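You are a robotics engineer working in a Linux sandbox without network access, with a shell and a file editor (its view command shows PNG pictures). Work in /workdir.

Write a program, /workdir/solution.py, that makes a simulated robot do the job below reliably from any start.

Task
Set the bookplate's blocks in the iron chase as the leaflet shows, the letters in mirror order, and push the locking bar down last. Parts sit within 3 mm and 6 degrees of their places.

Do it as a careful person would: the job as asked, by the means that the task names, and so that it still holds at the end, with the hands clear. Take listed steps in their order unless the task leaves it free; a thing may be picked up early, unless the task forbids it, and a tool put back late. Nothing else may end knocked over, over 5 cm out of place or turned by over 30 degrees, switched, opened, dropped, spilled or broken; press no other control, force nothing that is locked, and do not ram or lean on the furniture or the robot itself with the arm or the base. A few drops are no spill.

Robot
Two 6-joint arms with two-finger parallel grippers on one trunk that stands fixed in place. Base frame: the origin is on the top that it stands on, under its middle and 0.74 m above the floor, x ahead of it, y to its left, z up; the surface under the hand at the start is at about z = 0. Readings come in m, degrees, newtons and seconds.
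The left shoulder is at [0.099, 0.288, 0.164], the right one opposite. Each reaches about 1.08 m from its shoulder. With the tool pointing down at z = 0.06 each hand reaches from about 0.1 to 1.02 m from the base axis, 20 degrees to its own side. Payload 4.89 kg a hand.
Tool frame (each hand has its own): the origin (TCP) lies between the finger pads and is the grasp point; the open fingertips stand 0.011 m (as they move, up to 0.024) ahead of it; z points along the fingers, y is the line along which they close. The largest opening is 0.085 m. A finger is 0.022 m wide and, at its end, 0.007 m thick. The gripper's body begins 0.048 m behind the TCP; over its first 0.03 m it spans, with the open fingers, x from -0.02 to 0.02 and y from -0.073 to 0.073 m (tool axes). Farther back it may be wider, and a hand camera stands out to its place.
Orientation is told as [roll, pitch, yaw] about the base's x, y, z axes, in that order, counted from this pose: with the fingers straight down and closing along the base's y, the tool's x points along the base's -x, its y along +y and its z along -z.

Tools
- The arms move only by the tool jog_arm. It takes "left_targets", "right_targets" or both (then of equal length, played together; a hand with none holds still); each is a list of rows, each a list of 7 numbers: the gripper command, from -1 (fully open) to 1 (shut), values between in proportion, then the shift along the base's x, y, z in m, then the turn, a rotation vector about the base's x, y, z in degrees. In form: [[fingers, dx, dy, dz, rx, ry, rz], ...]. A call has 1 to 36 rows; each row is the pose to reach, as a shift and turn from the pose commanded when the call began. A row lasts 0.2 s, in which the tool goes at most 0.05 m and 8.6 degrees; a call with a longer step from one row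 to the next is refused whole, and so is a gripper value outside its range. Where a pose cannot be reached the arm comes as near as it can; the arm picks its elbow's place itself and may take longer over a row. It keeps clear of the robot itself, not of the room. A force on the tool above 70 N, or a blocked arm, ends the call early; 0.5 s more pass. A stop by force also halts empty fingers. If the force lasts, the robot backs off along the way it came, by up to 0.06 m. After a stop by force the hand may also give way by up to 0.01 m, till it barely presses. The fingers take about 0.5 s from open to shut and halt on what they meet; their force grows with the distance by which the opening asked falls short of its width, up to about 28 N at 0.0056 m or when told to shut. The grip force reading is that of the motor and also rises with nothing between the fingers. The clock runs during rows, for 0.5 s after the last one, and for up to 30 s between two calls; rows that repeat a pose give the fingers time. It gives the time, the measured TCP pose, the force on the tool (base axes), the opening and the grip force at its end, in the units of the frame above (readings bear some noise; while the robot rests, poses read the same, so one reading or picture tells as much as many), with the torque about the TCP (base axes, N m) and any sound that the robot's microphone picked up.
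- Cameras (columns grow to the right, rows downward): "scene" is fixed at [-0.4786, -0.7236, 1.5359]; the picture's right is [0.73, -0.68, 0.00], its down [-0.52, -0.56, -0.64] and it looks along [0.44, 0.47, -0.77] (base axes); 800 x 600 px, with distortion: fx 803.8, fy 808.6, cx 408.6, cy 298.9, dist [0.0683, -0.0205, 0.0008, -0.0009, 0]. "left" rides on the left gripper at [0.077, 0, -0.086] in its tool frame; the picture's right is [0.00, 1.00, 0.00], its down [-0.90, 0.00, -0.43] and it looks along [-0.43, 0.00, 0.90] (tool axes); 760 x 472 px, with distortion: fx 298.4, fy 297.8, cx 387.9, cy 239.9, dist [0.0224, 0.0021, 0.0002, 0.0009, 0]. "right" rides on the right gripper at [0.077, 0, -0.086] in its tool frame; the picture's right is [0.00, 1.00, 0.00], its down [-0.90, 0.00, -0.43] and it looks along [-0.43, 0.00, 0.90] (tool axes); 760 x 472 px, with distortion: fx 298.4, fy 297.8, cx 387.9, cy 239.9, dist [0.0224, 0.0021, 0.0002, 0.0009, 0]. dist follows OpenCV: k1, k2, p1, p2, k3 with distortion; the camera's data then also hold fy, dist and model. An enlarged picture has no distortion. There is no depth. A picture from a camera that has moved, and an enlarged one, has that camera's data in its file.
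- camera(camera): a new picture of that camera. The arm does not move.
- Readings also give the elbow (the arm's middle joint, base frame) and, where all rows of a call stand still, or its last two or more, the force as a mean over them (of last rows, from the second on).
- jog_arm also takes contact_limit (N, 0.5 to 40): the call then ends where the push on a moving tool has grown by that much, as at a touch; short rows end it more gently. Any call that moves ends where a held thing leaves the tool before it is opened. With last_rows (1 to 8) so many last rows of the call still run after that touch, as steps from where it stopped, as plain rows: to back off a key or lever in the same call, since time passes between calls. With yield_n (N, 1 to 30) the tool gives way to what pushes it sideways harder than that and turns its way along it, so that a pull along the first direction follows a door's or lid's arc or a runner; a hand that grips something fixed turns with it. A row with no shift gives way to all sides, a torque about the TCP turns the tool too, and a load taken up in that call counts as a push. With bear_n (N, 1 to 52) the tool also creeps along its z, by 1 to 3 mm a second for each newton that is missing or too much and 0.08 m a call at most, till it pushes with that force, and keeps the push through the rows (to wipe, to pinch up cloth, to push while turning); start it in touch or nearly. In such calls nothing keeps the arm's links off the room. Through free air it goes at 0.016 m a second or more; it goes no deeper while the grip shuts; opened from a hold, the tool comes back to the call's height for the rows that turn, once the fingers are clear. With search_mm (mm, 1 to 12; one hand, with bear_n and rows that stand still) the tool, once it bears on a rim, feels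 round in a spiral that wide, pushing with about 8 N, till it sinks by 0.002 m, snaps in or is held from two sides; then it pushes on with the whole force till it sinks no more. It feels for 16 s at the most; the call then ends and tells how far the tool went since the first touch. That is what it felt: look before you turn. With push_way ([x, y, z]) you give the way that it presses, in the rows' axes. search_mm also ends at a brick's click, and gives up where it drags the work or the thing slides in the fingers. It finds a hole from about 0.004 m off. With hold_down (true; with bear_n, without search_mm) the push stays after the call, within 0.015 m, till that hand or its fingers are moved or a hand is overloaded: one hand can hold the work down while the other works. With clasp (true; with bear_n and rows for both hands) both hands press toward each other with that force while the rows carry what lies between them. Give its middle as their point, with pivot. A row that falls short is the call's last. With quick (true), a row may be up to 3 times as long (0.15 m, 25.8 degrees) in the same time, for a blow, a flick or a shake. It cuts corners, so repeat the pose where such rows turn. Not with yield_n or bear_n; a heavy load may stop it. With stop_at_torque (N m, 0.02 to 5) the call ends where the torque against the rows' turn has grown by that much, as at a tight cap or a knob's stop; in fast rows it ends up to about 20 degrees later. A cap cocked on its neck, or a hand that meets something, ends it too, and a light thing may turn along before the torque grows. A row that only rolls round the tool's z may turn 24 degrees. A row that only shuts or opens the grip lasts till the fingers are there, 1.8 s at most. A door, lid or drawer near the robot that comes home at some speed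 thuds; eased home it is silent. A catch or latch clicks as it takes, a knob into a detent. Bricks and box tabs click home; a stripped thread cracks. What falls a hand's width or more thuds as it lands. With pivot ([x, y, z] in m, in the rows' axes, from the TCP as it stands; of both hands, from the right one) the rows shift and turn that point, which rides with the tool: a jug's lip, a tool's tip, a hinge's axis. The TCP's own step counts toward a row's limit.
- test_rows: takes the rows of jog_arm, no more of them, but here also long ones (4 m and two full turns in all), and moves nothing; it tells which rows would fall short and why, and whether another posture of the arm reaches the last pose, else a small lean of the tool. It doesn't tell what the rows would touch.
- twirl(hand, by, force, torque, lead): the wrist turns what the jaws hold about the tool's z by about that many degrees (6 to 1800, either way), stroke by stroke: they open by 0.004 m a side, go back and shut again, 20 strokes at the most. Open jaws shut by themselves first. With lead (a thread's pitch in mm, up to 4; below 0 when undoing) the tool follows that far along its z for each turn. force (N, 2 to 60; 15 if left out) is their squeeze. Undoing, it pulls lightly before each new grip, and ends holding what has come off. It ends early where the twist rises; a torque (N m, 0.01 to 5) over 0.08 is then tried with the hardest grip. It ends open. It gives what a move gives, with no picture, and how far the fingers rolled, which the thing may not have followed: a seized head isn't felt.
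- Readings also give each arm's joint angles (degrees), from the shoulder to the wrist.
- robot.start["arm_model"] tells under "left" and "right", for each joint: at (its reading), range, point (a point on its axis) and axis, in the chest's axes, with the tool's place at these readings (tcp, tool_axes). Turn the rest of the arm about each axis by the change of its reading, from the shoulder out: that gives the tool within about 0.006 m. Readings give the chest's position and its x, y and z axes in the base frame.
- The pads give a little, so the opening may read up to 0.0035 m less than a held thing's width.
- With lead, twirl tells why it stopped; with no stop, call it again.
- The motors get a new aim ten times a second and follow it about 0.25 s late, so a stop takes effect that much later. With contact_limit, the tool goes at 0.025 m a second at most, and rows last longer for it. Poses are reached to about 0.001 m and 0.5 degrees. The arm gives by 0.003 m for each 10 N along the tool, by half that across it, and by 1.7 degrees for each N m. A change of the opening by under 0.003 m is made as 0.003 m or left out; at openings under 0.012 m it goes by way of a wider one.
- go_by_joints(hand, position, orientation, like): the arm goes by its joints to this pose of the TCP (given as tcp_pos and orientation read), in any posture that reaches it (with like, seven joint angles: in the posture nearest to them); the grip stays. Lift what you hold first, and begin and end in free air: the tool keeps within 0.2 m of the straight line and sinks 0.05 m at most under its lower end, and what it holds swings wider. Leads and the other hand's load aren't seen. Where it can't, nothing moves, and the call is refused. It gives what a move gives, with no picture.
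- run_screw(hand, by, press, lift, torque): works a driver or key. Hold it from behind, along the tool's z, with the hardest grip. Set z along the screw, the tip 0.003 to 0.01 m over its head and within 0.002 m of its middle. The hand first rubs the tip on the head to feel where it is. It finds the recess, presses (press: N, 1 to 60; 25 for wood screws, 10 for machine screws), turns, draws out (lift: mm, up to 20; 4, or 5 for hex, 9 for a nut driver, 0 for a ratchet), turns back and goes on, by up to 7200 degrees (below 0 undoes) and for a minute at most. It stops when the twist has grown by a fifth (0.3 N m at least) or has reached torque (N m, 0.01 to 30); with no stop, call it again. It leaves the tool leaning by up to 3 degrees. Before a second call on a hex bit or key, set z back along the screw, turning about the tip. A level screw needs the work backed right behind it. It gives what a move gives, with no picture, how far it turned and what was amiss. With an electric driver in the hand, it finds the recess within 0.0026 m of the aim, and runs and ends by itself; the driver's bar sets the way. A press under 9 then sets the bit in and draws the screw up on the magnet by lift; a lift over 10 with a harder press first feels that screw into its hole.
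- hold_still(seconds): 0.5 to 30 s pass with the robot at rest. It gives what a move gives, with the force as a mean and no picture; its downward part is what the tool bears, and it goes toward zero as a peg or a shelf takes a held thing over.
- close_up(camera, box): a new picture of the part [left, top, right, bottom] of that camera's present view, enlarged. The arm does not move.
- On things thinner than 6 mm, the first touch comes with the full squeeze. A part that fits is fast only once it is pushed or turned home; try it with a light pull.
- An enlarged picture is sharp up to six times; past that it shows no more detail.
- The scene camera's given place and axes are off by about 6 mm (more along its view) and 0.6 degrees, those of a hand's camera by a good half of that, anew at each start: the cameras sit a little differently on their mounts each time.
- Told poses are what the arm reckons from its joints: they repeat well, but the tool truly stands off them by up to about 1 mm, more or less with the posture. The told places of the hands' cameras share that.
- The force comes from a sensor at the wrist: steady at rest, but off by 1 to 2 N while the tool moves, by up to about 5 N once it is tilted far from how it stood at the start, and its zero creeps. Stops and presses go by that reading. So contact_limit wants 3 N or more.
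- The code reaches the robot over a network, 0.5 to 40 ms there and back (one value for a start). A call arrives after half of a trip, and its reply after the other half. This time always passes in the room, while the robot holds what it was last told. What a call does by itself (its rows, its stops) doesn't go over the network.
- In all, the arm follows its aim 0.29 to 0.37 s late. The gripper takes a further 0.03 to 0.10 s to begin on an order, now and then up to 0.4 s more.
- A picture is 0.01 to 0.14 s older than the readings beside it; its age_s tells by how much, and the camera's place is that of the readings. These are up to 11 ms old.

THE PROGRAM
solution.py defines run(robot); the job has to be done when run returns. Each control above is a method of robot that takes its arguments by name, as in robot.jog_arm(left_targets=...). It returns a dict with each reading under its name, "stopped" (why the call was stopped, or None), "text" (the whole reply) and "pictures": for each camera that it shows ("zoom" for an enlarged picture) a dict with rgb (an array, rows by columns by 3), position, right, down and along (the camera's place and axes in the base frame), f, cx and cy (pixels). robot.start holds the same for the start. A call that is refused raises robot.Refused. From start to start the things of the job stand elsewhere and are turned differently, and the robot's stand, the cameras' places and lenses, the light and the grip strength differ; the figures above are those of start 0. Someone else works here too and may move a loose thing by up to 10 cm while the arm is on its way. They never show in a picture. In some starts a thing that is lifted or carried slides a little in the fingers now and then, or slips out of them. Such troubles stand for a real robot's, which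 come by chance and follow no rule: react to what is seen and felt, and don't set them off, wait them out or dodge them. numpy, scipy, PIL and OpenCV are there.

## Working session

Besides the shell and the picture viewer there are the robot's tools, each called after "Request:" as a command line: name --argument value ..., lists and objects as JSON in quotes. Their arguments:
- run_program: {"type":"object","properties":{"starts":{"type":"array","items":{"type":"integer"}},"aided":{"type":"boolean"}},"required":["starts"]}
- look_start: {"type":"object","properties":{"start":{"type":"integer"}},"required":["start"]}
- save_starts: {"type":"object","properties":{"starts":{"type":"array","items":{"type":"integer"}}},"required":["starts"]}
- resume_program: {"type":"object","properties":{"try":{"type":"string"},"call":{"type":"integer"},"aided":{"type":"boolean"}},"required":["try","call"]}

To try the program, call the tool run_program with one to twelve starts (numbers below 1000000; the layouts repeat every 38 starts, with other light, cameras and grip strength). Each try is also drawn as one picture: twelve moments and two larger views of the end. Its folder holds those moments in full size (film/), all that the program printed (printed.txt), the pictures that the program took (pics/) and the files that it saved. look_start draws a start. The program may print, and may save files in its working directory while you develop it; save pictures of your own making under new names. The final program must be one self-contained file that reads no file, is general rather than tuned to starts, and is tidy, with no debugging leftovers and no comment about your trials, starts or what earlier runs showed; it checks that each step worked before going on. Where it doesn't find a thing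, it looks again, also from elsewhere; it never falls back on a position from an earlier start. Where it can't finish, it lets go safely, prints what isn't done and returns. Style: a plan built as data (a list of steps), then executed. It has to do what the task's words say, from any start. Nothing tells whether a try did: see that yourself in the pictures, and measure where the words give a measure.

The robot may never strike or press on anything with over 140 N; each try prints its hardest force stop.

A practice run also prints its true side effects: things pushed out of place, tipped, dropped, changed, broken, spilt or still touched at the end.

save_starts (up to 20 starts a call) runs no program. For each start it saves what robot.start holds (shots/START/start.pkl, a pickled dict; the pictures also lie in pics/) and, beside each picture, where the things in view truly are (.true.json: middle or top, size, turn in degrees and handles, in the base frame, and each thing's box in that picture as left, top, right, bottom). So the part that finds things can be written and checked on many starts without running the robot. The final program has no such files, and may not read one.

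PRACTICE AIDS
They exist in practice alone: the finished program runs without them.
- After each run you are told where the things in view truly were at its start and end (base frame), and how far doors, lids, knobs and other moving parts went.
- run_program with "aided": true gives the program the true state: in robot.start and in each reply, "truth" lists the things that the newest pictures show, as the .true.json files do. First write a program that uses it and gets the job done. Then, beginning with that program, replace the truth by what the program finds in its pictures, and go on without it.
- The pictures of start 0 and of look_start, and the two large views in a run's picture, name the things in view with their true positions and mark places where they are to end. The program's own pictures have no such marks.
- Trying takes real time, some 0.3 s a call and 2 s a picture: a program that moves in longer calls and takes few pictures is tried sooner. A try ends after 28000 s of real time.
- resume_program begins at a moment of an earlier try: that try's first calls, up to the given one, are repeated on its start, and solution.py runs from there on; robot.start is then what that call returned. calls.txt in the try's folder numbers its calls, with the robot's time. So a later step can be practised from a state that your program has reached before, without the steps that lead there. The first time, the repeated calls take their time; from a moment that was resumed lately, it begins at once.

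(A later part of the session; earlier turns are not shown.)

```bash
cd /workdir && cat build.sh && wc -l src/*.py && grep -n "debug(\|keep(" src/*.py | head -80
```

```text
#!/bin/bash
cd /workdir/src; cat a_base.py b_arm.py d_fit.py e_shapes.py f_find.py g_room.py h_bench.py i_plan.py j_grips.py k_handle.py l_job.py x_debug.py $@ > ../solution.py; cd ..; python3 -c "import solution"
   175 src/a_base.py
   266 src/b_arm.py
   133 src/d_fit.py
   196 src/e_shapes.py
   251 src/f_find.py
   250 src/g_room.py
   386 src/h_bench.py
    40 src/i_plan.py
   101 src/j_grips.py
   246 src/k_handle.py
   364 src/l_job.py
    56 src/x_collect.py
    58 src/x_debug.py
    27 src/x_drop.py
     4 src/x_prep.py
    45 src/x_probe.py
     9 src/x_resume.py
    21 src/x_util.py
  2628 total
src/b_arm.py:212:        debug('  pressed', force, 'tip z %.1f' % ((lowest.p[2] - tip_lead(0)) / MM), lowest.p / MM, self.force)
src/b_arm.py:214:        debug('  lifted', (self.pose.p - lowest.p) / MM)
src/h_bench.py:260:        debug('survey', 'chase %.2f' % score, chase.p / MM, round(chase.yaw), len(boards), 'boards', len(self.cloths), 'cloths')
src/h_bench.py:284:        debug('calibrated', arm.side, pose.p / MM, round(pose.yaw, 1), np.array(fits) * 100)
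src/h_bench.py:293:        debug('chase', (self.chase.inv() @ pose).p / MM, round(wrap(pose.yaw - self.chase.yaw), 2), 'fit %.2f' % fit)
src/h_bench.py:348:            debug('seen', best.block.name, best.pose.p / MM, 'yaw %.1f tilt %.1f flat %d like %.2f fit %.2f score %.0f' % (best.pose.yaw, best.pose.tilt, best.flat, best.likeness, best.fit, best.score), [(o.block.name, round(o.pose.tilt), round(o.score)) for o in others if not o.same_reading(best)][:1], len(views))
src/h_bench.py:352:        debug('nothing at', spot / MM)
src/k_handle.py:86:        debug('hover', part.block.name, off.p / MM, np.degrees(rotvec(off.R)), 'fit %.2f like %.2f/%.2f' % (seen.fit, seen.likeness, part.likeness))
src/k_handle.py:90:            keep('hover_' + part.block.name, view, part.block, seen.pose)
src/k_handle.py:105:        debug('gripped', part.block.name, 'gap %.1f of %.1f' % (arm.gap / MM, grip.width / MM), arm.force)
src/k_handle.py:125:        debug('draw out', way / MM)
src/k_handle.py:195:                debug('put down', block.name, pose.p / MM, touched, (arm.pose.p - tool.p) / MM)
src/k_handle.py:219:                            debug('restage', kind.__name__, part.block.name, arm.side, 'lean %.0f' % angle_between(tool.R[:, 2], -Z), transfer.up, 'left %.0f' % angle_between(transfer.tilt @ transfer.up, transfer.up), 'askew', transfer.grip.askew)
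src/l_job.py:89:        debug('in hand', block.name, off.p / MM, np.degrees(rotvec(off.R)), '%.2f/%.2f' % (seen.fit, seen.likeness))
src/l_job.py:102:            debug('  bump', way, touched, self.offset(step), arm.force)
src/l_job.py:115:            debug('  blocked', self.offset(step), arm.force)
src/l_job.py:145:            debug('  dip blocked', self.offset(step))
src/l_job.py:149:        debug('  levelled', blocked, self.offset(step), 'tilt %.1f' % self.hold.pose.tilt, self.hold.arm.force)
src/l_job.py:177:                debug('  pushed', touched, (self.chase.R.T @ (arm.pose.p - tool.p)) / MM, arm.force)
src/l_job.py:188:        debug('  beside', touched, self.offset(step), arm.force)
src/l_job.py:191:        debug('  down', touched, self.offset(step), arm.force)
src/l_job.py:215:                    debug('  knob at', (arm.pose.p - tool.p) / MM)
src/l_job.py:235:                debug('  rival', step.block.name, part.likeness, np.array(rivals) * 100)
src/l_job.py:238:            debug('  proof', sits, step.block.name, np.array([u, v, up, spin]), 'like %.2f' % part.likeness)
src/l_job.py:296:            debug('  proud', proud)
src/x_debug.py:12:def debug(*a):
src/x_debug.py:14:def keep(tag, view, shape=None, pose=None):
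src/x_debug.py:47:                    debug('   reply:', rep['stopped'], '|', ' '.join(odd)[:300], '|', {k: v for k, v in rep.items() if k.endswith(('tcp_pos', 'gap'))})
src/x_debug.py:57:    debug('END cpu %.0f wall %.0f' % (_time.process_time(), _time.time() - t0))
src/x_drop.py:25:    debug('SABOTAGE', step.block.name, self.chase.inv()(at) / MM)
src/x_probe.py:29:        if not legs: return debug('no way', az, z)
src/x_probe.py:32:        debug('probe', c.other(arm).side, 'az', az, 'z %d..%d' % (z, z + 14), t, 'r %.1f' % ((arm.pose.p - tool(0).p) @ out / MM))
src/x_probe.py:42:                debug('trouble', t); fails += 1
```

```bash
cd /workdir && cat src/a_base.py src/b_arm.py
```

```text
import collections
import functools
import itertools
import math
from dataclasses import dataclass

import cv2
import numpy as np
from scipy import ndimage
from scipy.spatial.distance import cdist
from scipy.spatial.transform import Rotation

MM = 0.001
X, Y, Z = np.eye(3)
TOOL_DOWN = np.diag([-1.0, 1.0, -1.0])


class Trouble(Exception):
    """A step did not work."""


class OutOfReach(Trouble):
    """The arm stopped short of a pose."""


# ----------------------------------------------------------------------------------------------
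# Geometry
# ----------------------------------------------------------------------------------------------

def unit(v):
    return np.asarray(v, float) / np.linalg.norm(v)


def turn(axis, degrees):
    """Rotation matrix about an axis."""
    return cv2.Rodrigues(unit(axis) * math.radians(degrees))[0]


def rotvec(matrix):
    return Rotation.from_matrix(matrix).as_rotvec()


def angle_between(a, b):
    return math.degrees(math.acos(np.clip(unit(a) @ unit(b), -1, 1)))


def turning(a, b):
    """The shortest rotation that takes direction a to direction b."""
    axis = np.cross(a, b)
    return turn(axis if np.linalg.norm(axis) > 1e-9 else np.cross(a, [1, 0, 0.1]), angle_between(a, b))


def compass(degrees):
    return np.array([math.cos(math.radians(degrees)), math.sin(math.radians(degrees)), 0])


def heading(v):
    return math.degrees(math.atan2(v[1], v[0]))


def wrap(degrees, period=360):
    return (degrees + period / 2) % period - period / 2


def ramp(values, zero, one):
    return np.clip((values - zero) / (one - zero), 0, 1)


class Pose:
    """A rigid placement: position p and axes R (as columns)."""

    def __init__(self, p=(0, 0, 0), R=None):
        self.p = np.array(p, float)
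        self.R = np.eye(3) if R is None else np.array(R, float)

    def __matmul__(self, other):
        return Pose(self.R @ other.p + self.p, self.R @ other.R)

    def __call__(self, points):
        return np.asarray(points) @ self.R.T + self.p

    def inv(self):
        return Pose(-self.R.T @ self.p, self.R.T)

    def shifted(self, by):
        return Pose(self.p + by, self.R)

    def nudged(self, step):
        """Moved by a shift and a rotation vector, both in its own axes."""
        return self @ Pose(step[:3], cv2.Rodrigues(np.array(step[3:6], float))[0])

    def degrees_to(self, other):
        return math.degrees(np.linalg.norm(rotvec(other.R @ self.R.T)))

    def between(self, other, share):
        spin = cv2.Rodrigues(rotvec(other.R @ self.R.T) * share)[0]
        return Pose(self.p + (other.p - self.p) * share, spin @ self.R)

    @property
    def yaw(self):
        return heading(self.R[:, 0])

    @property
    def tilt(self):
        return angle_between(self.R[:, 2], Z)


HALF_TURN = Pose(R=turn(Z, 180))


class Chain:
    """Forward and inverse kinematics of one arm, from the robot's own arm model."""

    JOINTS = [0, 1, 3, 4, 5, 6]

    def __init__(self, start, side):
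        model = start["arm_model"][side]
        chest = Pose(start["chest position"], np.array(start["chest axes"]).T)
        self.home = np.radians(model["at"])[self.JOINTS]
        self.range = np.radians(model["range"])[self.JOINTS]
        self.points = chest(model["point"])[self.JOINTS]
        self.axes = np.array([unit(chest.R @ model["axis"][j]) for j in self.JOINTS])
        axes = Rotation.from_matrix(np.array(model["tool_axes"]).T).as_matrix()
        self.tool = chest @ Pose(model["tcp"], axes)
        self.base = self.points[0] * [1, 1, 0]

    def forward(self, q):
        """The tool's pose, and a point and the axis of every joint."""
        R, t, points, axes = np.eye(3), np.zeros(3), [], []
        for point, axis, angle in zip(self.points, self.axes, q - self.home):
            points.append(R @ point + t)
            axes.append(R @ axis)
            R = R @ cv2.Rodrigues(axis * angle)[0]
            t = points[-1] - R @ point
        return Pose(t, R) @ self.tool, np.array(points), np.array(axes)

    def balls(self, q):
        """The links as balls (x, y, z, radius): those at the base, and those that reach out."""
        tool, (hub, shoulder, elbow, wrist, bend, flange), _ = self.forward(q)
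        knuckle = flange - 0.1 * tool.R[:, 2]

        def link(a, b, radius, count):
            return np.c_[np.linspace(a, b, count), np.full(count, radius)]

        return (np.r_[link(self.base + 0.01 * Z, hub + 0.02 * Z, 0.066, 6), link(hub, shoulder, 0.063, 4),
                      link(shoulder, elbow + shoulder - hub, 0.056, 9)],
                np.r_[link(elbow, wrist, 0.07, 7), link(wrist, bend, 0.09, 3),
                      link(bend, knuckle, 0.075, 3), link(knuckle, flange, 0.055, 3)])

    def solve(self, goal, near=None):
        """Joint angles for a tool pose, in the arm's usual posture or near a given one."""
        if near is None:
            q = self.home.copy()
            swing = wrap(heading(goal.p - self.base) - heading(self.tool.p - self.base))
            q[0] += math.radians(swing) * self.axes[0][2]
            pose, _, axes = self.forward(q)
            roll = rotvec(goal.R @ pose.R.T) @ axes[5]
            q[5] += roll
        else:
            q = near.copy()
        for _ in range(40):
            pose, points, axes = self.forward(q)
            error = np.r_[goal.p - pose.p, 0.3 * rotvec(goal.R @ pose.R.T)]
            if np.linalg.norm(error) < 2e-5:
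                break
            jacobian = np.c_[np.cross(axes, pose.p - points), 0.3 * axes].T
            step = np.linalg.solve(jacobian.T @ jacobian + 1e-5 * np.eye(6), jacobian.T @ error)
            q += step * min(1.0, 0.5 / np.abs(step).max())
        else:
            return None
        if near is None:
            q[5] = math.radians(wrap(math.degrees(q[5])))
        spare = np.radians([2, 2, 8, 3, 3, 3])
        inside = np.all(q > self.range[:, 0] + spare) and np.all(q < self.range[:, 1] - spare)
        return q if inside and math.sin(q[4]) > (0.4 if near is None else 0.1) else None


# ----------------------------------------------------------------------------------------------
# Arms and their cameras
# ----------------------------------------------------------------------------------------------

FULL_OPENING = 85 * MM
PAD_HALF_WIDTH = 11 * MM
CAMERA = Pose([0.077, 0, -0.086], np.array([[0, 1, 0], unit([-0.903, 0, -0.43]),
                                            unit([-0.43, 0, 0.903])]).T)
SIGHT = unit([-0.14, 0, 0.99])  # a line of sight, in tool axes, that passes clear of the fingers
CAMERA_BALLS = np.array([[80, 0, -94, 30], [52, 0, -115, 22]]) * MM


def tip_lead(gap):
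    """How far the fingertips stand ahead of the TCP at an opening."""
    return np.interp(gap / MM, [0, 17, 34, 38, 55, 85], [23.9, 24.3, 23.2, 22.9, 20.2, 10.9]) * MM


def gripper_balls(gap):
    """The gripper as balls (x, y, z, radius) in the tool's frame."""
    inner, tip = gap / MM / 2, tip_lead(gap) / MM
    finger = [(x, inner + y, tip - z, 0.3)
              for x in (-11, -5.5, 0, 5.5, 11) for y in (0.5, 7) for z in (0, 9, 20)]
    finger += [(x, inner + 3.5, tip - z, 4.5) for x in (-7, 0, 7) for z in range(4, 36, 7)]
    finger += [(0, inner + 14, tip - 42, 14), (0, inner + 17, tip - 58, 15),
               (0, 40, -76, 22), (0, 12, -70, 22)]
    body = [(0, 0, -100, 40), (0, 0, -130, 42)]
    return np.r_[finger, np.array(finger) * [1, -1, 1, 1], body] * MM


def carried(pose, balls):
    return np.c_[pose(balls[:, :3]), balls[:, 3]]


def screened(eye, points, balls):
    """Whether any of the balls lies between the eye and each point."""
    rays, centres = np.reshape(points, (-1, 3)) - eye, balls[:, :3] - eye
    lengths = np.linalg.norm(rays, axis=1, keepdims=True)
    ahead = rays / lengths @ centres.T
    nearest = np.clip(ahead, 0, lengths)
    apart = np.sum(centres ** 2, axis=1) - 2 * nearest * ahead + nearest ** 2
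    return np.any(apart < balls[:, 3] ** 2, axis=1).reshape(np.shape(points)[:-1])


FELT_HUE = np.array([0.92, 1.18, 0.965])
BURNT_WOOD = np.array([290, 245, 165])  # stands in for what is overexposed


def white_balance(rgb):
    """Gains that give the green felt in a wide view its true hue."""
    red, green, blue = np.moveaxis(rgb + 1.0, 2, 0)
    felt = (green > 1.1 * red) & (green > 1.1 * blue)
    gains = FELT_HUE / np.median(rgb[felt] / green[felt, None], axis=0)
    return gains / gains.mean()


def burnt_wood(rgb, width):
    """How far each pixel is overexposed wood. White that is wider than width pixels is not wood."""
    red, green, blue = np.moveaxis(cv2.blur(rgb, (3, 3)), 2, 0)
    white = np.uint8((blue > 185) & (red - blue < 25))
    wide = cv2.morphologyEx(white, cv2.MORPH_OPEN, np.ones((width, width), np.uint8))
    wide = white & cv2.dilate(wide, np.ones((width, width), np.uint8))
    return (ramp(np.minimum(red, green), 228, 246) * (1 - wide))[..., None]


class View:
    """An undistorted picture with the place of the hand camera that took it."""

    def __init__(self, picture, arm, screens):
        if arm.gains is None:
            arm.gains = white_balance(picture["rgb"])
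        rgb = np.float32(picture["rgb"])
        self.burnt = burnt_wood(rgb, int(picture["f"] / 25))
        self.rgb = np.float32(rgb * arm.gains * (1 - self.burnt) + BURNT_WOOD * self.burnt)
        self.f = picture["f"]
        self.centre = np.array([picture["cx"], picture["cy"]], float)
        axes = np.array([picture["right"], picture["down"], picture["along"]]).T
        self.told = Pose(picture["position"], Rotation.from_matrix(axes).as_matrix())
        self.arm, self.screens = arm, screens

    @property
    def pose(self):
        return self.told @ self.arm.mount_error

    def evidence(self):
        return colour_evidence(self.rgb) * (1 - self.burnt) + np.float32([0.6, 0, 0, 0.4]) * self.burnt

    def project(self, points):
        local = self.pose.inv()(points)
        return local[..., :2] / np.maximum(local[..., 2:], 1e-3) * self.f + self.centre

    def scale(self, point):
        """Pixels a metre at a point."""
        return self.f / max(0.02, self.pose.inv()(point)[2])

    def frames(self, points, border=0):
        at = self.project(points)
        size = np.array(self.rgb.shape[1::-1])
        return np.all((at > border) & (at < size - 1 - border), axis=-1)

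    def sees(self, points, border=0):
        """Whether points lie in the picture and aren't hidden by the robot."""
        seen = self.frames(points, border)
        seen[seen] = ~screened(self.pose.p, points[seen], self.screens)
        return seen


class Arm:
    """One arm: its readings, its moves and its camera."""

    def __init__(self, robot, side):
        self.robot, self.side = robot, side
        self.sign = 1 if side == "left" else -1
        self.chain = Chain(robot.start, side)
        self.lens = robot.start["pictures"][side]
        self.mount_error, self.calibrated, self.gains = Pose(), False, None
        self.fingers = -1.0
        self.read(robot.start)

    def read(self, reply):
        axes = Rotation.from_euler("xyz", reply[self.side + "_orientation"], degrees=True)
        self.pose = Pose(reply[self.side + "_tcp_pos"], axes.as_matrix() @ TOOL_DOWN)
        self.q = np.radians(reply[self.side + "_joint angles"])[Chain.JOINTS]
        self.gap = reply[self.side + "_finger_gap"]
        self.force = np.array(reply[self.side + "_wrist_force"])

    def rows(self, poses):
        """Rows for a list of poses; the turn runs on smoothly beyond half a turn."""
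        rows, last = [], np.zeros(3)
        for pose in poses:
            spin = np.degrees(rotvec(pose.R @ self.pose.R.T))
            if spin.any():
                spin = min((spin + k * 360 * unit(spin) for k in (-1, 0, 1)),
                           key=lambda s: np.linalg.norm(s - last))
            last = spin
            rows.append([float(v) for v in (self.fingers, *(pose.p - self.pose.p), *spin)])
        return {self.side + "_targets": rows}

    def jog(self, poses, **options):
        """One call of jog_arm. Returns why it was stopped, if it was."""
        try:
            reply = self.robot.jog_arm(**self.rows(poses), **options)
        except self.robot.Refused as refusal:
            raise Trouble(f"a move was refused: {refusal}") from refusal
        self.read(reply)
        return reply["stopped"]

    def play(self, poses, **options):
        """Runs through the poses, one a row. Returns whether a touch ended the move."""
        while poses:
            poses = self.line(self.pose, poses[0])[:-1] + poses
            count = 1
            while count < min(35, len(poses)) and self.pose.degrees_to(poses[count]) < 170:
                count += 1
            stopped = self.jog(poses[:count] + [poses[count - 1]], **options)
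            if stopped:
                if "contact_limit" in options and "force on the tool changed" in stopped:
                    return True
                raise Trouble(stopped)
            if np.linalg.norm(self.pose.p - poses[count - 1].p) > 6 * MM and not options:
                raise OutOfReach("the arm fell short")
            poses = poses[count:]
        return False

    def can_follow(self, poses):
        """Asks the robot whether every pose along a way is in reach."""
        picks = np.unique(np.round(np.linspace(0, len(poses) - 1, 36)).astype(int))
        try:
            text = self.robot.test_rows(**self.rows([poses[k] for k in picks]))["text"]
        except self.robot.Refused:
            return False
        return "fall short" not in text

    def move(self, goal, step=0.04):
        """Goes in a straight line."""
        self.play(self.line(self.pose, goal, step))

    def feel(self, goal, step=0.5 * MM, limit=3):
        """Goes in a straight line until it touches something. Returns whether it did."""
        return self.play(self.line(self.pose, goal, step), contact_limit=limit)

    def rise(self, by):
        """Lifts the tool; on a slant where the robot's own body is in the way."""
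        try:
            self.move(self.pose.shifted(Z * by), 12 * MM)
        except OutOfReach:
            outward = unit((self.pose.p - self.chain.base) * [1, 1, 0])
            goals = (self.pose.shifted(way * 0.06) for way in (-self.pose.R[:, 2], unit(outward + Z)))
            goal = next((goal for goal in goals if self.can_follow(self.line(self.pose, goal, 5 * MM))), None)
            if goal is None:
                raise
            self.move(goal, 12 * MM)

    def unwind(self, goal):
        """Lets the robot find its own way to a pose in the arm's usual posture."""
        angles = Rotation.from_matrix(goal.R @ TOOL_DOWN).as_euler("xyz", degrees=True)
        like = np.insert(np.degrees(self.chain.solve(goal)), 2, 0)
        try:
            self.read(self.robot.go_by_joints(hand=self.side, position=goal.p.tolist(),
                                              orientation=angles.tolist(), like=like.tolist()))
        except self.robot.Refused as refusal:
            raise Trouble(f"a move was refused: {refusal}") from refusal

    def press(self, force):
        """Pushes down on what the tool touches, and lifts off. Returns the lowest pose."""
        for share, rows in ((0.35, 6), (0.6, 6), (0.8, 6), (1, 10)):
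            if self.jog([self.pose] * rows, bear_n=share * force):
                break
        lowest = self.pose
        debug('  pressed', force, 'tip z %.1f' % ((lowest.p[2] - tip_lead(0)) / MM), lowest.p / MM, self.force)
        self.jog(self.line(lowest, lowest.shifted(Z * 0.04), 4 * MM))
        debug('  lifted', (self.pose.p - lowest.p) / MM)
        return lowest

    def open_to(self, gap):
        self.fingers = float(np.clip(1 - 2 * gap / FULL_OPENING, -1, 1))
        self.play([self.pose] * 2)

    @staticmethod
    def line(start, goal, step=0.04):
        """Poses along a straight line."""
        count = max(1, math.ceil(max(np.linalg.norm(goal.p - start.p) / max(step, 1e-6),
                                     start.degrees_to(goal) / 8.3)))
        return [start.between(goal, k / count) for k in range(1, count + 1)]

    def sweep(self, start, q_start, goal, q_goal):
        """Poses and joint angles along a line in the joints, at evenly changing height."""
        count = 1
        while True:
            shares = np.linspace(0, 1, count + 1)
            angles = [q_start + s * (q_goal - q_start) for s in shares]
            poses = [self.chain.forward(q)[0] for q in angles]
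            off_start, off_goal = start.p - poses[0].p, goal.p - poses[-1].p
            for s, pose in zip(shares, poses):
                pose.p += off_start * (1 - s) + off_goal * s
                pose.p[2] = start.p[2] * (1 - s) + goal.p[2] * s
            poses[0], poses[-1] = start, goal
            longest = max(max(np.linalg.norm(a.p - b.p) / 0.039, a.degrees_to(b) / 8)
                          for a, b in zip(poses, poses[1:]))
            if longest <= 1:
                return poses[1:], angles[1:]
            count = max(count + 1, int(count * longest))

    @staticmethod
    def looking(target, eye, yaw):
        """The tool pose that puts the camera at eye, with the target in clear sight."""
        axes = turn(Z, yaw) @ TOOL_DOWN
        axes = turning(axes @ SIGHT, np.asarray(target) - eye) @ axes
        return Pose(eye - axes @ CAMERA.p, axes)

    def picture(self, target, span, screens):
        """An enlarged picture about a point, at least span high there."""
        local = (self.pose @ CAMERA).inv()(target)
        height, width = self.lens["rgb"].shape[:2]
        f = self.lens["f"]
        middle = local[:2] / local[2] * f + [self.lens["cx"], self.lens["cy"]]
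        stretch = np.linalg.norm(local) / local[2]
        half = np.clip(span / 2 * f / local[2] * stretch, height / 12, height / 2)
        half = np.array([half * width / height, half])
        middle = np.clip(middle, half, [width, height] - half)
        box = [int(round(v)) for v in (*(middle - half), *(middle + half))]
        reply = self.robot.close_up(camera=self.side, box=box)
        return View(reply["pictures"]["zoom"], self,
                    np.r_[screens, carried(self.pose, gripper_balls(self.gap))])
```

```bash
cd /workdir && cat src/d_fit.py src/e_shapes.py
```

```text
# ----------------------------------------------------------------------------------------------
# Fitting models to the edges in pictures
# ----------------------------------------------------------------------------------------------

WARM = np.array([1.0, 0.0, -1.0])    # wood against felt, board or iron
YELLOW = np.array([0.0, 1.0, -1.0])  # wood against black, red or glinting ink
GREY = np.array([0.8, -1.6, 0.8])    # iron against green felt


@dataclass
class Edges:
    """Points on a model's edges. Its tint falls when one steps off an edge along `out`."""
    points: np.ndarray
    along: np.ndarray
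    out: np.ndarray
    tint: np.ndarray

    @staticmethod
    def between(starts, ends, outs, tint, spacing, margin=0.0):
        """Evenly spaced points on straight edges."""
        starts, ends = np.reshape(starts, (-1, 3)), np.reshape(ends, (-1, 3))
        lengths = np.linalg.norm(ends - starts, axis=1)
        counts = np.maximum(1, np.round((lengths - 2 * margin) / spacing)).astype(int)
        which = np.repeat(np.arange(len(counts)), counts)
        shares = (np.arange(len(which)) - (np.cumsum(counts) - counts)[which] + 0.5) / counts[which]
        along = ((ends - starts) / lengths[:, None])[which]
        run = margin + shares * (lengths[which] - 2 * margin)
        return Edges(starts[which] + along * run[:, None], along,
                     np.reshape(outs, (-1, 3))[which], np.tile(tint, (len(which), 1)))

    def __add__(self, other):
        return Edges(*(np.r_[a, b] for a, b in zip(vars(self).values(), vars(other).values())))

    def __getitem__(self, which):
        return Edges(*(a[which] for a in vars(self).values()))


@dataclass
class Match:
    """Where a model's edge points were found in one view."""
    view: View
    points: np.ndarray
    normals: np.ndarray
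    found: np.ndarray
    weights: np.ndarray

    def misses(self, pose):
        return np.sum((self.view.project(pose(self.points)) - self.found) * self.normals, axis=1)


def match_edges(view, shape, pose, reach):
    """Searches the picture across each edge point, up to reach (m) to either side."""
    edges = shape.edges(pose.inv()(view.pose.p))
    edges = edges[view.sees(pose(edges.points), 4)]
    if not len(edges.points):
        return None
    at = view.project(pose(edges.points))
    along = view.project(pose(edges.points + edges.along * 1e-4)) - at
    along /= np.linalg.norm(along, axis=1, keepdims=True) + 1e-9
    normals = along[:, ::-1] * [1, -1]
    outward = view.project(pose(edges.points + edges.out * 1e-4)) - at
    normals *= np.sign(np.sum(normals * outward, axis=1, keepdims=True))

    scale = view.scale(pose.p)
    pixels = max(2.0, reach * scale)
    step = max(0.5, pixels / 16)
    across = np.arange(-math.ceil(pixels / step) - 4, math.ceil(pixels / step) + 5) * step
    colours = 0
    for slide in np.linspace(-0.4, 0.4, 5) * shape.spacing * scale:
        grid = np.float32((at + along * slide)[:, None] + normals[:, None] * across[:, None])
        colours = colours + cv2.remap(view.rgb, grid, None, cv2.INTER_LINEAR,
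                                      borderMode=cv2.BORDER_REPLICATE) / 5
    tint = np.einsum("nmc,nc->nm", colours, edges.tint)
    light = colours.sum(axis=2) + 30
    hue_fall = -ndimage.gaussian_filter1d(tint / light, 1.6, axis=1, order=1, mode="nearest")
    fall = hue_fall if pixels > 3 else -ndimage.gaussian_filter1d(tint, 1.6, axis=1, order=1,
                                                                  mode="nearest")
    favour = np.exp(-0.5 * (across / pixels) ** 2) * (np.abs(across) <= pixels + step)
    rows, best = np.arange(len(at)), np.clip((fall * favour).argmax(axis=1), 1, len(across) - 2)
    before, peak, after = (fall[rows, best + k] for k in (-1, 0, 1))
    fine = np.clip(0.5 * (after - before) / np.maximum(2 * peak - before - after, 1e-9), -1, 1)
    strength = np.clip((hue_fall[rows, best] - 0.002) / 0.008, 0, 1)
    weights = strength * (peak >= np.maximum(before, after) * 0.97)
    return Match(view, edges.points, normals, at + normals * (across[best] + fine * step)[:, None],
                 weights)


def solve_step(misses, weights, count, prior, tolerance):
    """One robust Gauss-Newton step. misses(step) and prior(step) give residuals."""
    probes = np.eye(count) * 1e-6
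    base, held = misses(np.zeros(count)), prior(np.zeros(count))
    slope = np.array([misses(probe) - base for probe in probes]).T / 1e-6
    pull = np.array([prior(probe) - held for probe in probes]).T / 1e-6
    step = np.zeros(count)
    for _ in range(5):
        trust = weights / (1 + ((base + slope @ step) / tolerance) ** 2) ** 2 / tolerance ** 2
        step = -np.linalg.solve(slope.T @ (slope * trust[:, None]) + pull.T @ pull,
                                slope.T @ (base * trust) + pull.T @ held)
    return step


FREE = (5 * MM, 5 * MM, 5 * MM, 10, 10, 10)
FLAT = (20 * MM, 20 * MM, 0.3 * MM, 0.01, 0.01, 20)


def fit_pose(shape, pose, views, reaches, leeway=FREE):
    """Refines a pose by the edges. Returns it with the share of edge points that agree.

    leeway tells how far it is expected to be off along and about its own axes (m, degrees).
    """
    first, leeway = pose, np.r_[leeway[:3], np.radians(leeway[3:])]
    matches = []
    for reach in reaches:
        matches = [m for m in (match_edges(v, shape, pose, reach) for v in views) if m]
        if not matches:
            return pose, 0.0

        def misses(step):
            moved = pose.nudged(step)
            return np.concatenate([m.misses(moved) for m in matches])

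        def prior(step):
            off = first.inv() @ pose.nudged(step)
            return np.r_[off.p, rotvec(off.R)] / leeway

        tolerance = max(1.2, 0.6 * reach * views[0].scale(pose.p))
        weights = np.concatenate([m.weights for m in matches])
        pose = pose.nudged(solve_step(misses, weights, 6, prior, tolerance))
    near = [(np.abs(m.misses(pose)) < max(1.0, 0.4 * MM * m.view.scale(pose.p)))
            & (m.weights > 0.2) for m in matches]
    return pose, float(np.concatenate(near).mean())


# ----------------------------------------------------------------------------------------------
# Shapes of the parts
# ----------------------------------------------------------------------------------------------

PALE, BROWN, BLACK, RED = 1, 2, 3, 4  # colours of surfaces; 0 is the background

# Reliefs as they look from above, in 0.1 mm about the block's middle. "/" begins a hole.
GLYPHS = {
    "E": "-62,140 -68,122 -70,60 -66,50 -46,44 -44,-14 -48,-58 -60,-32 -76,-32 -80,-36 -74,-136 "
         "-70,-140 76,-140 84,-128 84,-118 76,-108 60,-104 52,-88 52,90 60,104 74,106 82,114 "
         "82,136 76,140 / 6,-18 10,-22 12,-100 4,-106 -26,-104 -40,-92 -48,-78 -48,-60 -40,-64 "
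         "-26,-64 -12,-24 -4,-18 / -22,102 6,104 10,100 12,28 8,22 -4,22 -12,28 -18,38 -24,68 "
         "-40,72 -34,90",
    "X": "-94,140 -98,136 -96,110 -90,104 -76,102 -64,88 -40,50 -22,8 -72,-88 -84,-102 -102,-110 "
         "-102,-136 -96,-140 -10,-140 -6,-134 -6,-110 -20,-104 -24,-94 0,-48 8,-42 38,-92 34,-102 "
         "18,-106 14,-128 18,-138 100,-138 106,-130 104,-110 70,-90 24,-6 24,4 70,90 80,102 "
         "102,110 104,136 94,140 10,140 6,134 4,114 10,106 22,102 22,96 6,64 -6,50 -18,62 -34,94 "
         "-30,102 -20,104 -14,112 -16,138 -22,142",
    "L": "68,144 -4,144 -16,138 -16,110 4,104 12,94 12,-90 -4,-102 -32,-96 -44,-80 -54,-36 -60,-28 "
         "-74,-32 -78,-44 -74,-56 -72,-132 -68,-140 64,-142 74,-136 74,-108 48,-94 48,90 58,106 "
         "70,106 74,110 76,132 74,140",
    "I": "-38,140 -46,134 -46,112 -28,102 -20,88 -18,-66 -22,-96 -26,-102 -46,-110 -48,-130 "
         "-46,-136 -38,-140 38,-140 46,-134 46,-112 28,-102 20,-88 18,66 22,96 26,102 46,110 "
         "48,130 46,136 38,140",
    "B": "-26,140 -58,122 -72,90 -72,48 -56,12 -74,-4 -88,-32 -90,-68 -80,-106 -52,-132 -32,-140 "
         "80,-140 86,-136 88,-112 80,-106 64,-102 56,-92 58,86 60,96 68,104 88,110 88,136 82,140 / "
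         "-12,-12 12,-16 14,-22 12,-96 8,-102 -4,-104 -18,-102 -40,-84 -44,-74 -40,-30 -32,-20 / "
         "-8,104 8,104 14,96 10,26 -14,28 -24,36 -30,48 -28,88 -18,100",
    "R": "-24,136 -50,118 -58,106 -64,84 -64,42 -58,24 -42,0 -54,-30 -62,-78 -70,-94 -80,-90 "
         "-88,-92 -96,-102 -98,-112 -86,-130 -68,-140 -54,-142 -42,-136 -24,-104 -18,-54 -10,-28 "
         "4,-20 18,-20 24,-28 24,-92 6,-106 6,-132 14,-136 94,-136 98,-128 96,-106 74,-98 68,-90 "
         "64,10 66,94 74,104 96,110 96,134 90,140 -4,140 / -6,102 18,104 22,100 24,24 18,20 -6,22 "
         "-18,32 -22,44 -24,80 -18,94",
    "S": "-54,140 -60,128 -56,44 -38,44 -26,88 -16,100 -4,106 12,106 22,98 28,84 28,66 10,42 "
         "-34,16 -58,-14 -68,-44 -68,-70 -60,-98 -46,-124 -22,-138 12,-138 36,-126 44,-128 50,-136 "
         "62,-136 66,-130 66,-38 62,-26 50,-26 44,-30 36,-76 26,-94 12,-104 -8,-106 -26,-90 "
         "-30,-58 -16,-36 34,-8 54,20 64,68 58,104 44,126 24,140 -8,140 -32,130 -42,140",}
HALF_FERN = ("6,-204 6,-176 10,-166 72,-154 104,-142 196,-92 106,-106 56,-126 8,-148 8,-110 60,-98 "
             "128,-76 200,-32 100,-48 8,-90 8,-52 54,-42 104,-26 188,22 104,10 10,-30 10,10 46,16 "
             "104,34 162,72 94,66 10,28 8,66 64,78 92,92 124,118 64,114 10,90 8,122 46,132 76,160 "
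             "48,164 14,154 14,194 4,210")
PETAL = "40,96 38,136 32,168 20,188 0,196 -20,188 -32,168 -38,136"


def outlines(text):
    return [np.array([pair.split(",") for pair in loop.split()], float) * 0.1 * MM
            for loop in text.split("/")]


def circle(radius):
    angles = np.linspace(0, 2 * math.pi, 16, endpoint=False)
    return radius * np.c_[np.cos(angles), np.sin(angles)]


def rectangle(half_x, half_y):
    return np.array([[-1, -1], [1, -1], [1, 1], [-1, 1]]) * [half_x, half_y]


def at_height(points, z):
    return np.c_[points, np.full(len(points), z)]


def fill(canvas, loops, colour):
    cv2.fillPoly(canvas, [np.int32(np.round(loop * 16)) for loop in loops], colour, shift=4)


@dataclass
class Crest:
    """A prism on top of a block, from low to high over its body."""
    loops: list
    low: float
    high: float
    colour: int


class Block:
    """A wooden box with a relief or a knob. Its frame lies in the middle of the box."""

    ROUNDING = 0.6 * MM

    def __init__(self, name, size, colour, crests=(), two_way=False, any_wood=False):
        self.name, self.colour, self.crests = name, colour, crests
        self.two_way = two_way    # it is the same after half a turn
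        self.any_wood = any_wood  # it is told by its shape, whatever shade its wood has
        self.half = np.array(size) * MM / 2
        self.corners = self.half * [[i, j, k] for i in (-1, 1) for j in (-1, 1) for k in (-1, 1)]
        self.top = self.half[2] + max([0] + [crest.high for crest in crests])
        self.radius = float(np.linalg.norm([*self.half[:2], self.top]))
        self.spacing = max(1.6 * MM, self.radius / 22)
        self.colours = sorted({colour} | {crest.colour for crest in crests})
        self.rims = [self.rim(crest) for crest in crests if crest.colour != colour]

    def face(self):
        """Its top alone, which is all that shows of it between its neighbours."""
        return Block(self.name, (*self.half[:2] * 2 / MM, 1.2), self.colour, self.crests,
                     any_wood=self.any_wood and self.colour == PALE)

    def rim(self, crest):
        """Edge points round the foot of an inked relief; `out` leads into the ink."""
        starts = np.concatenate(crest.loops)
        ends = np.concatenate([np.roll(loop, -1, axis=0) for loop in crest.loops])
        outs = (ends - starts)[:, ::-1] * [1, -1]
        outs /= np.linalg.norm(outs, axis=1, keepdims=True)
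        for k, probe in enumerate((starts + ends) / 2 + outs * 0.02 * MM):
            around = sum(cv2.pointPolygonTest(np.float32(loop / MM), tuple(probe / MM), False) > 0
                         for loop in crest.loops)
            outs[k] *= 1 if around % 2 else -1
        long = np.linalg.norm(ends - starts, axis=1) > 0.9 * MM
        return Edges.between(at_height(starts[long], self.half[2]), at_height(ends[long], self.half[2]),
                             at_height(outs[long], 0), YELLOW, self.spacing), crest.high

    def paint(self, canvas, project, eye):
        """Paints its colours as seen from eye. project takes its own points to the canvas."""
        def paint_body():
            fill(canvas, [cv2.convexHull(np.float32(project(self.corners)))[:, 0]], self.colour)

        if eye[2] > self.half[2]:
            paint_body()
        for crest in self.crests:
            ends = np.cumsum([len(loop) for loop in crest.loops])[:-1]
            points = np.concatenate(crest.loops)
            low, high = (project(at_height(points, self.half[2] + z)) for z in (crest.low, crest.high))
            layers = 2 + int(np.linalg.norm(high[0] - low[0]) / 1.5)
            for share in np.linspace(0, 1, min(layers, 12)):
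                fill(canvas, np.split(low + share * (high - low), ends), crest.colour)
        if eye[2] <= self.half[2]:
            paint_body()

    def silhouette(self, eye):
        starts, ends, outs = [], [], []
        for k, along in enumerate(np.eye(3)):
            i, j = (k + 1) % 3, (k + 2) % 3
            for a, b in ((-1, -1), (-1, 1), (1, -1), (1, 1)):
                if (a * eye[i] > self.half[i]) != (b * eye[j] > self.half[j]):
                    corner = a * np.eye(3)[i] + b * np.eye(3)[j]
                    middle = corner * (self.half - self.ROUNDING)
                    out = unit(np.cross(along, eye - middle))
                    out *= np.sign(out @ corner)
                    middle = middle + out * self.ROUNDING
                    starts.append(middle - along * self.half[k])
                    ends.append(middle + along * self.half[k])
                    outs.append(out)
        return Edges.between(starts, ends, outs, WARM, self.spacing, 1 * MM)

    def edges(self, eye):
        """The points where, seen from eye, its wood borders on something else."""
        edges = self.silhouette(eye)
        for rim, high in self.rims if eye[2] > self.top else ():
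            hidden = np.sum((eye - rim.points) * rim.out, axis=1) > 0
            edges += Edges(rim.points + np.outer(hidden, Z * high), rim.along, rim.out, rim.tint)
        size = 300
        sight = unit(eye)
        right = unit(np.cross(sight, [0.6, 0.7, 0.1]))
        axes = np.array([right, np.cross(sight, right)]).T * size / (2.4 * self.radius)

        def project(points):
            rays = points - eye
            return rays @ axes * (np.linalg.norm(eye) / -(rays @ sight))[:, None] + size / 2

        canvas = np.zeros((size, size), np.uint8)
        self.paint(canvas, project, eye)
        at = project(edges.points)
        across = (project(edges.points + edges.along * MM) - at)[:, ::-1] * [1, -1]
        across *= np.sign(np.sum(across * (project(edges.points + edges.out * MM) - at), axis=1))[:, None]
        across *= max(2.2, 0.7 * MM * size / (2.4 * self.radius)) / (np.linalg.norm(across, axis=1, keepdims=True) + 1e-9)
        inside, outside = (canvas[tuple(np.int32(np.clip(np.round(p), 0, size - 1)).T[::-1])]
                           for p in (at - across, at + across))
        return edges[(inside == self.colour) & (outside != self.colour)]


def inked(name, size, loops, ink, two_way=False):
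    return Block(name, (*size, 20), PALE, [Crest(loops, 0, 3 * MM, ink)], two_way)


def make_blocks():
    widths = {"E": 19.05, "X": 23.7, "L": 17.65, "I": 12.1, "B": 20.45, "R": 22.0, "S": 16.1}
    blocks = [inked(name, (width, 34), outlines(GLYPHS[name]), BLACK, two_way=name == "I")
              for name, width in widths.items()]
    half = outlines(HALF_FERN)[0]
    fern = [np.r_[half, half[::-1] * [-1, 1]], rectangle(26.7 * MM, 23.7 * MM),
            rectangle(25.4 * MM, 22.3 * MM)]
    petals = np.concatenate([outlines(PETAL)[0] @ turn(Z, 45 * k)[:2, :2].T for k in range(8)])
    knob = [Crest([circle(5 * MM)], 0, 13 * MM, PALE), Crest([circle(8 * MM)], 13 * MM, 26 * MM, PALE)]
    blocks += [inked("fern", (58, 52), fern, BLACK),
               inked("flower", (49.3, 52), [petals, circle(3.1 * MM)], RED, two_way=True),
               Block("space", (13.7, 34, 20), BROWN, two_way=True),
               Block("strip", (157, 14, 14), BROWN, two_way=True, any_wood=True),
               Block("bar", (157, 20, 14), PALE, knob, two_way=True, any_wood=True)]
    return {block.name: block for block in blocks}


BLOCKS = make_blocks()
LABEL = Block("label", (46, 12, 0.5), PALE)  # the brass plate on the chase's foot
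```

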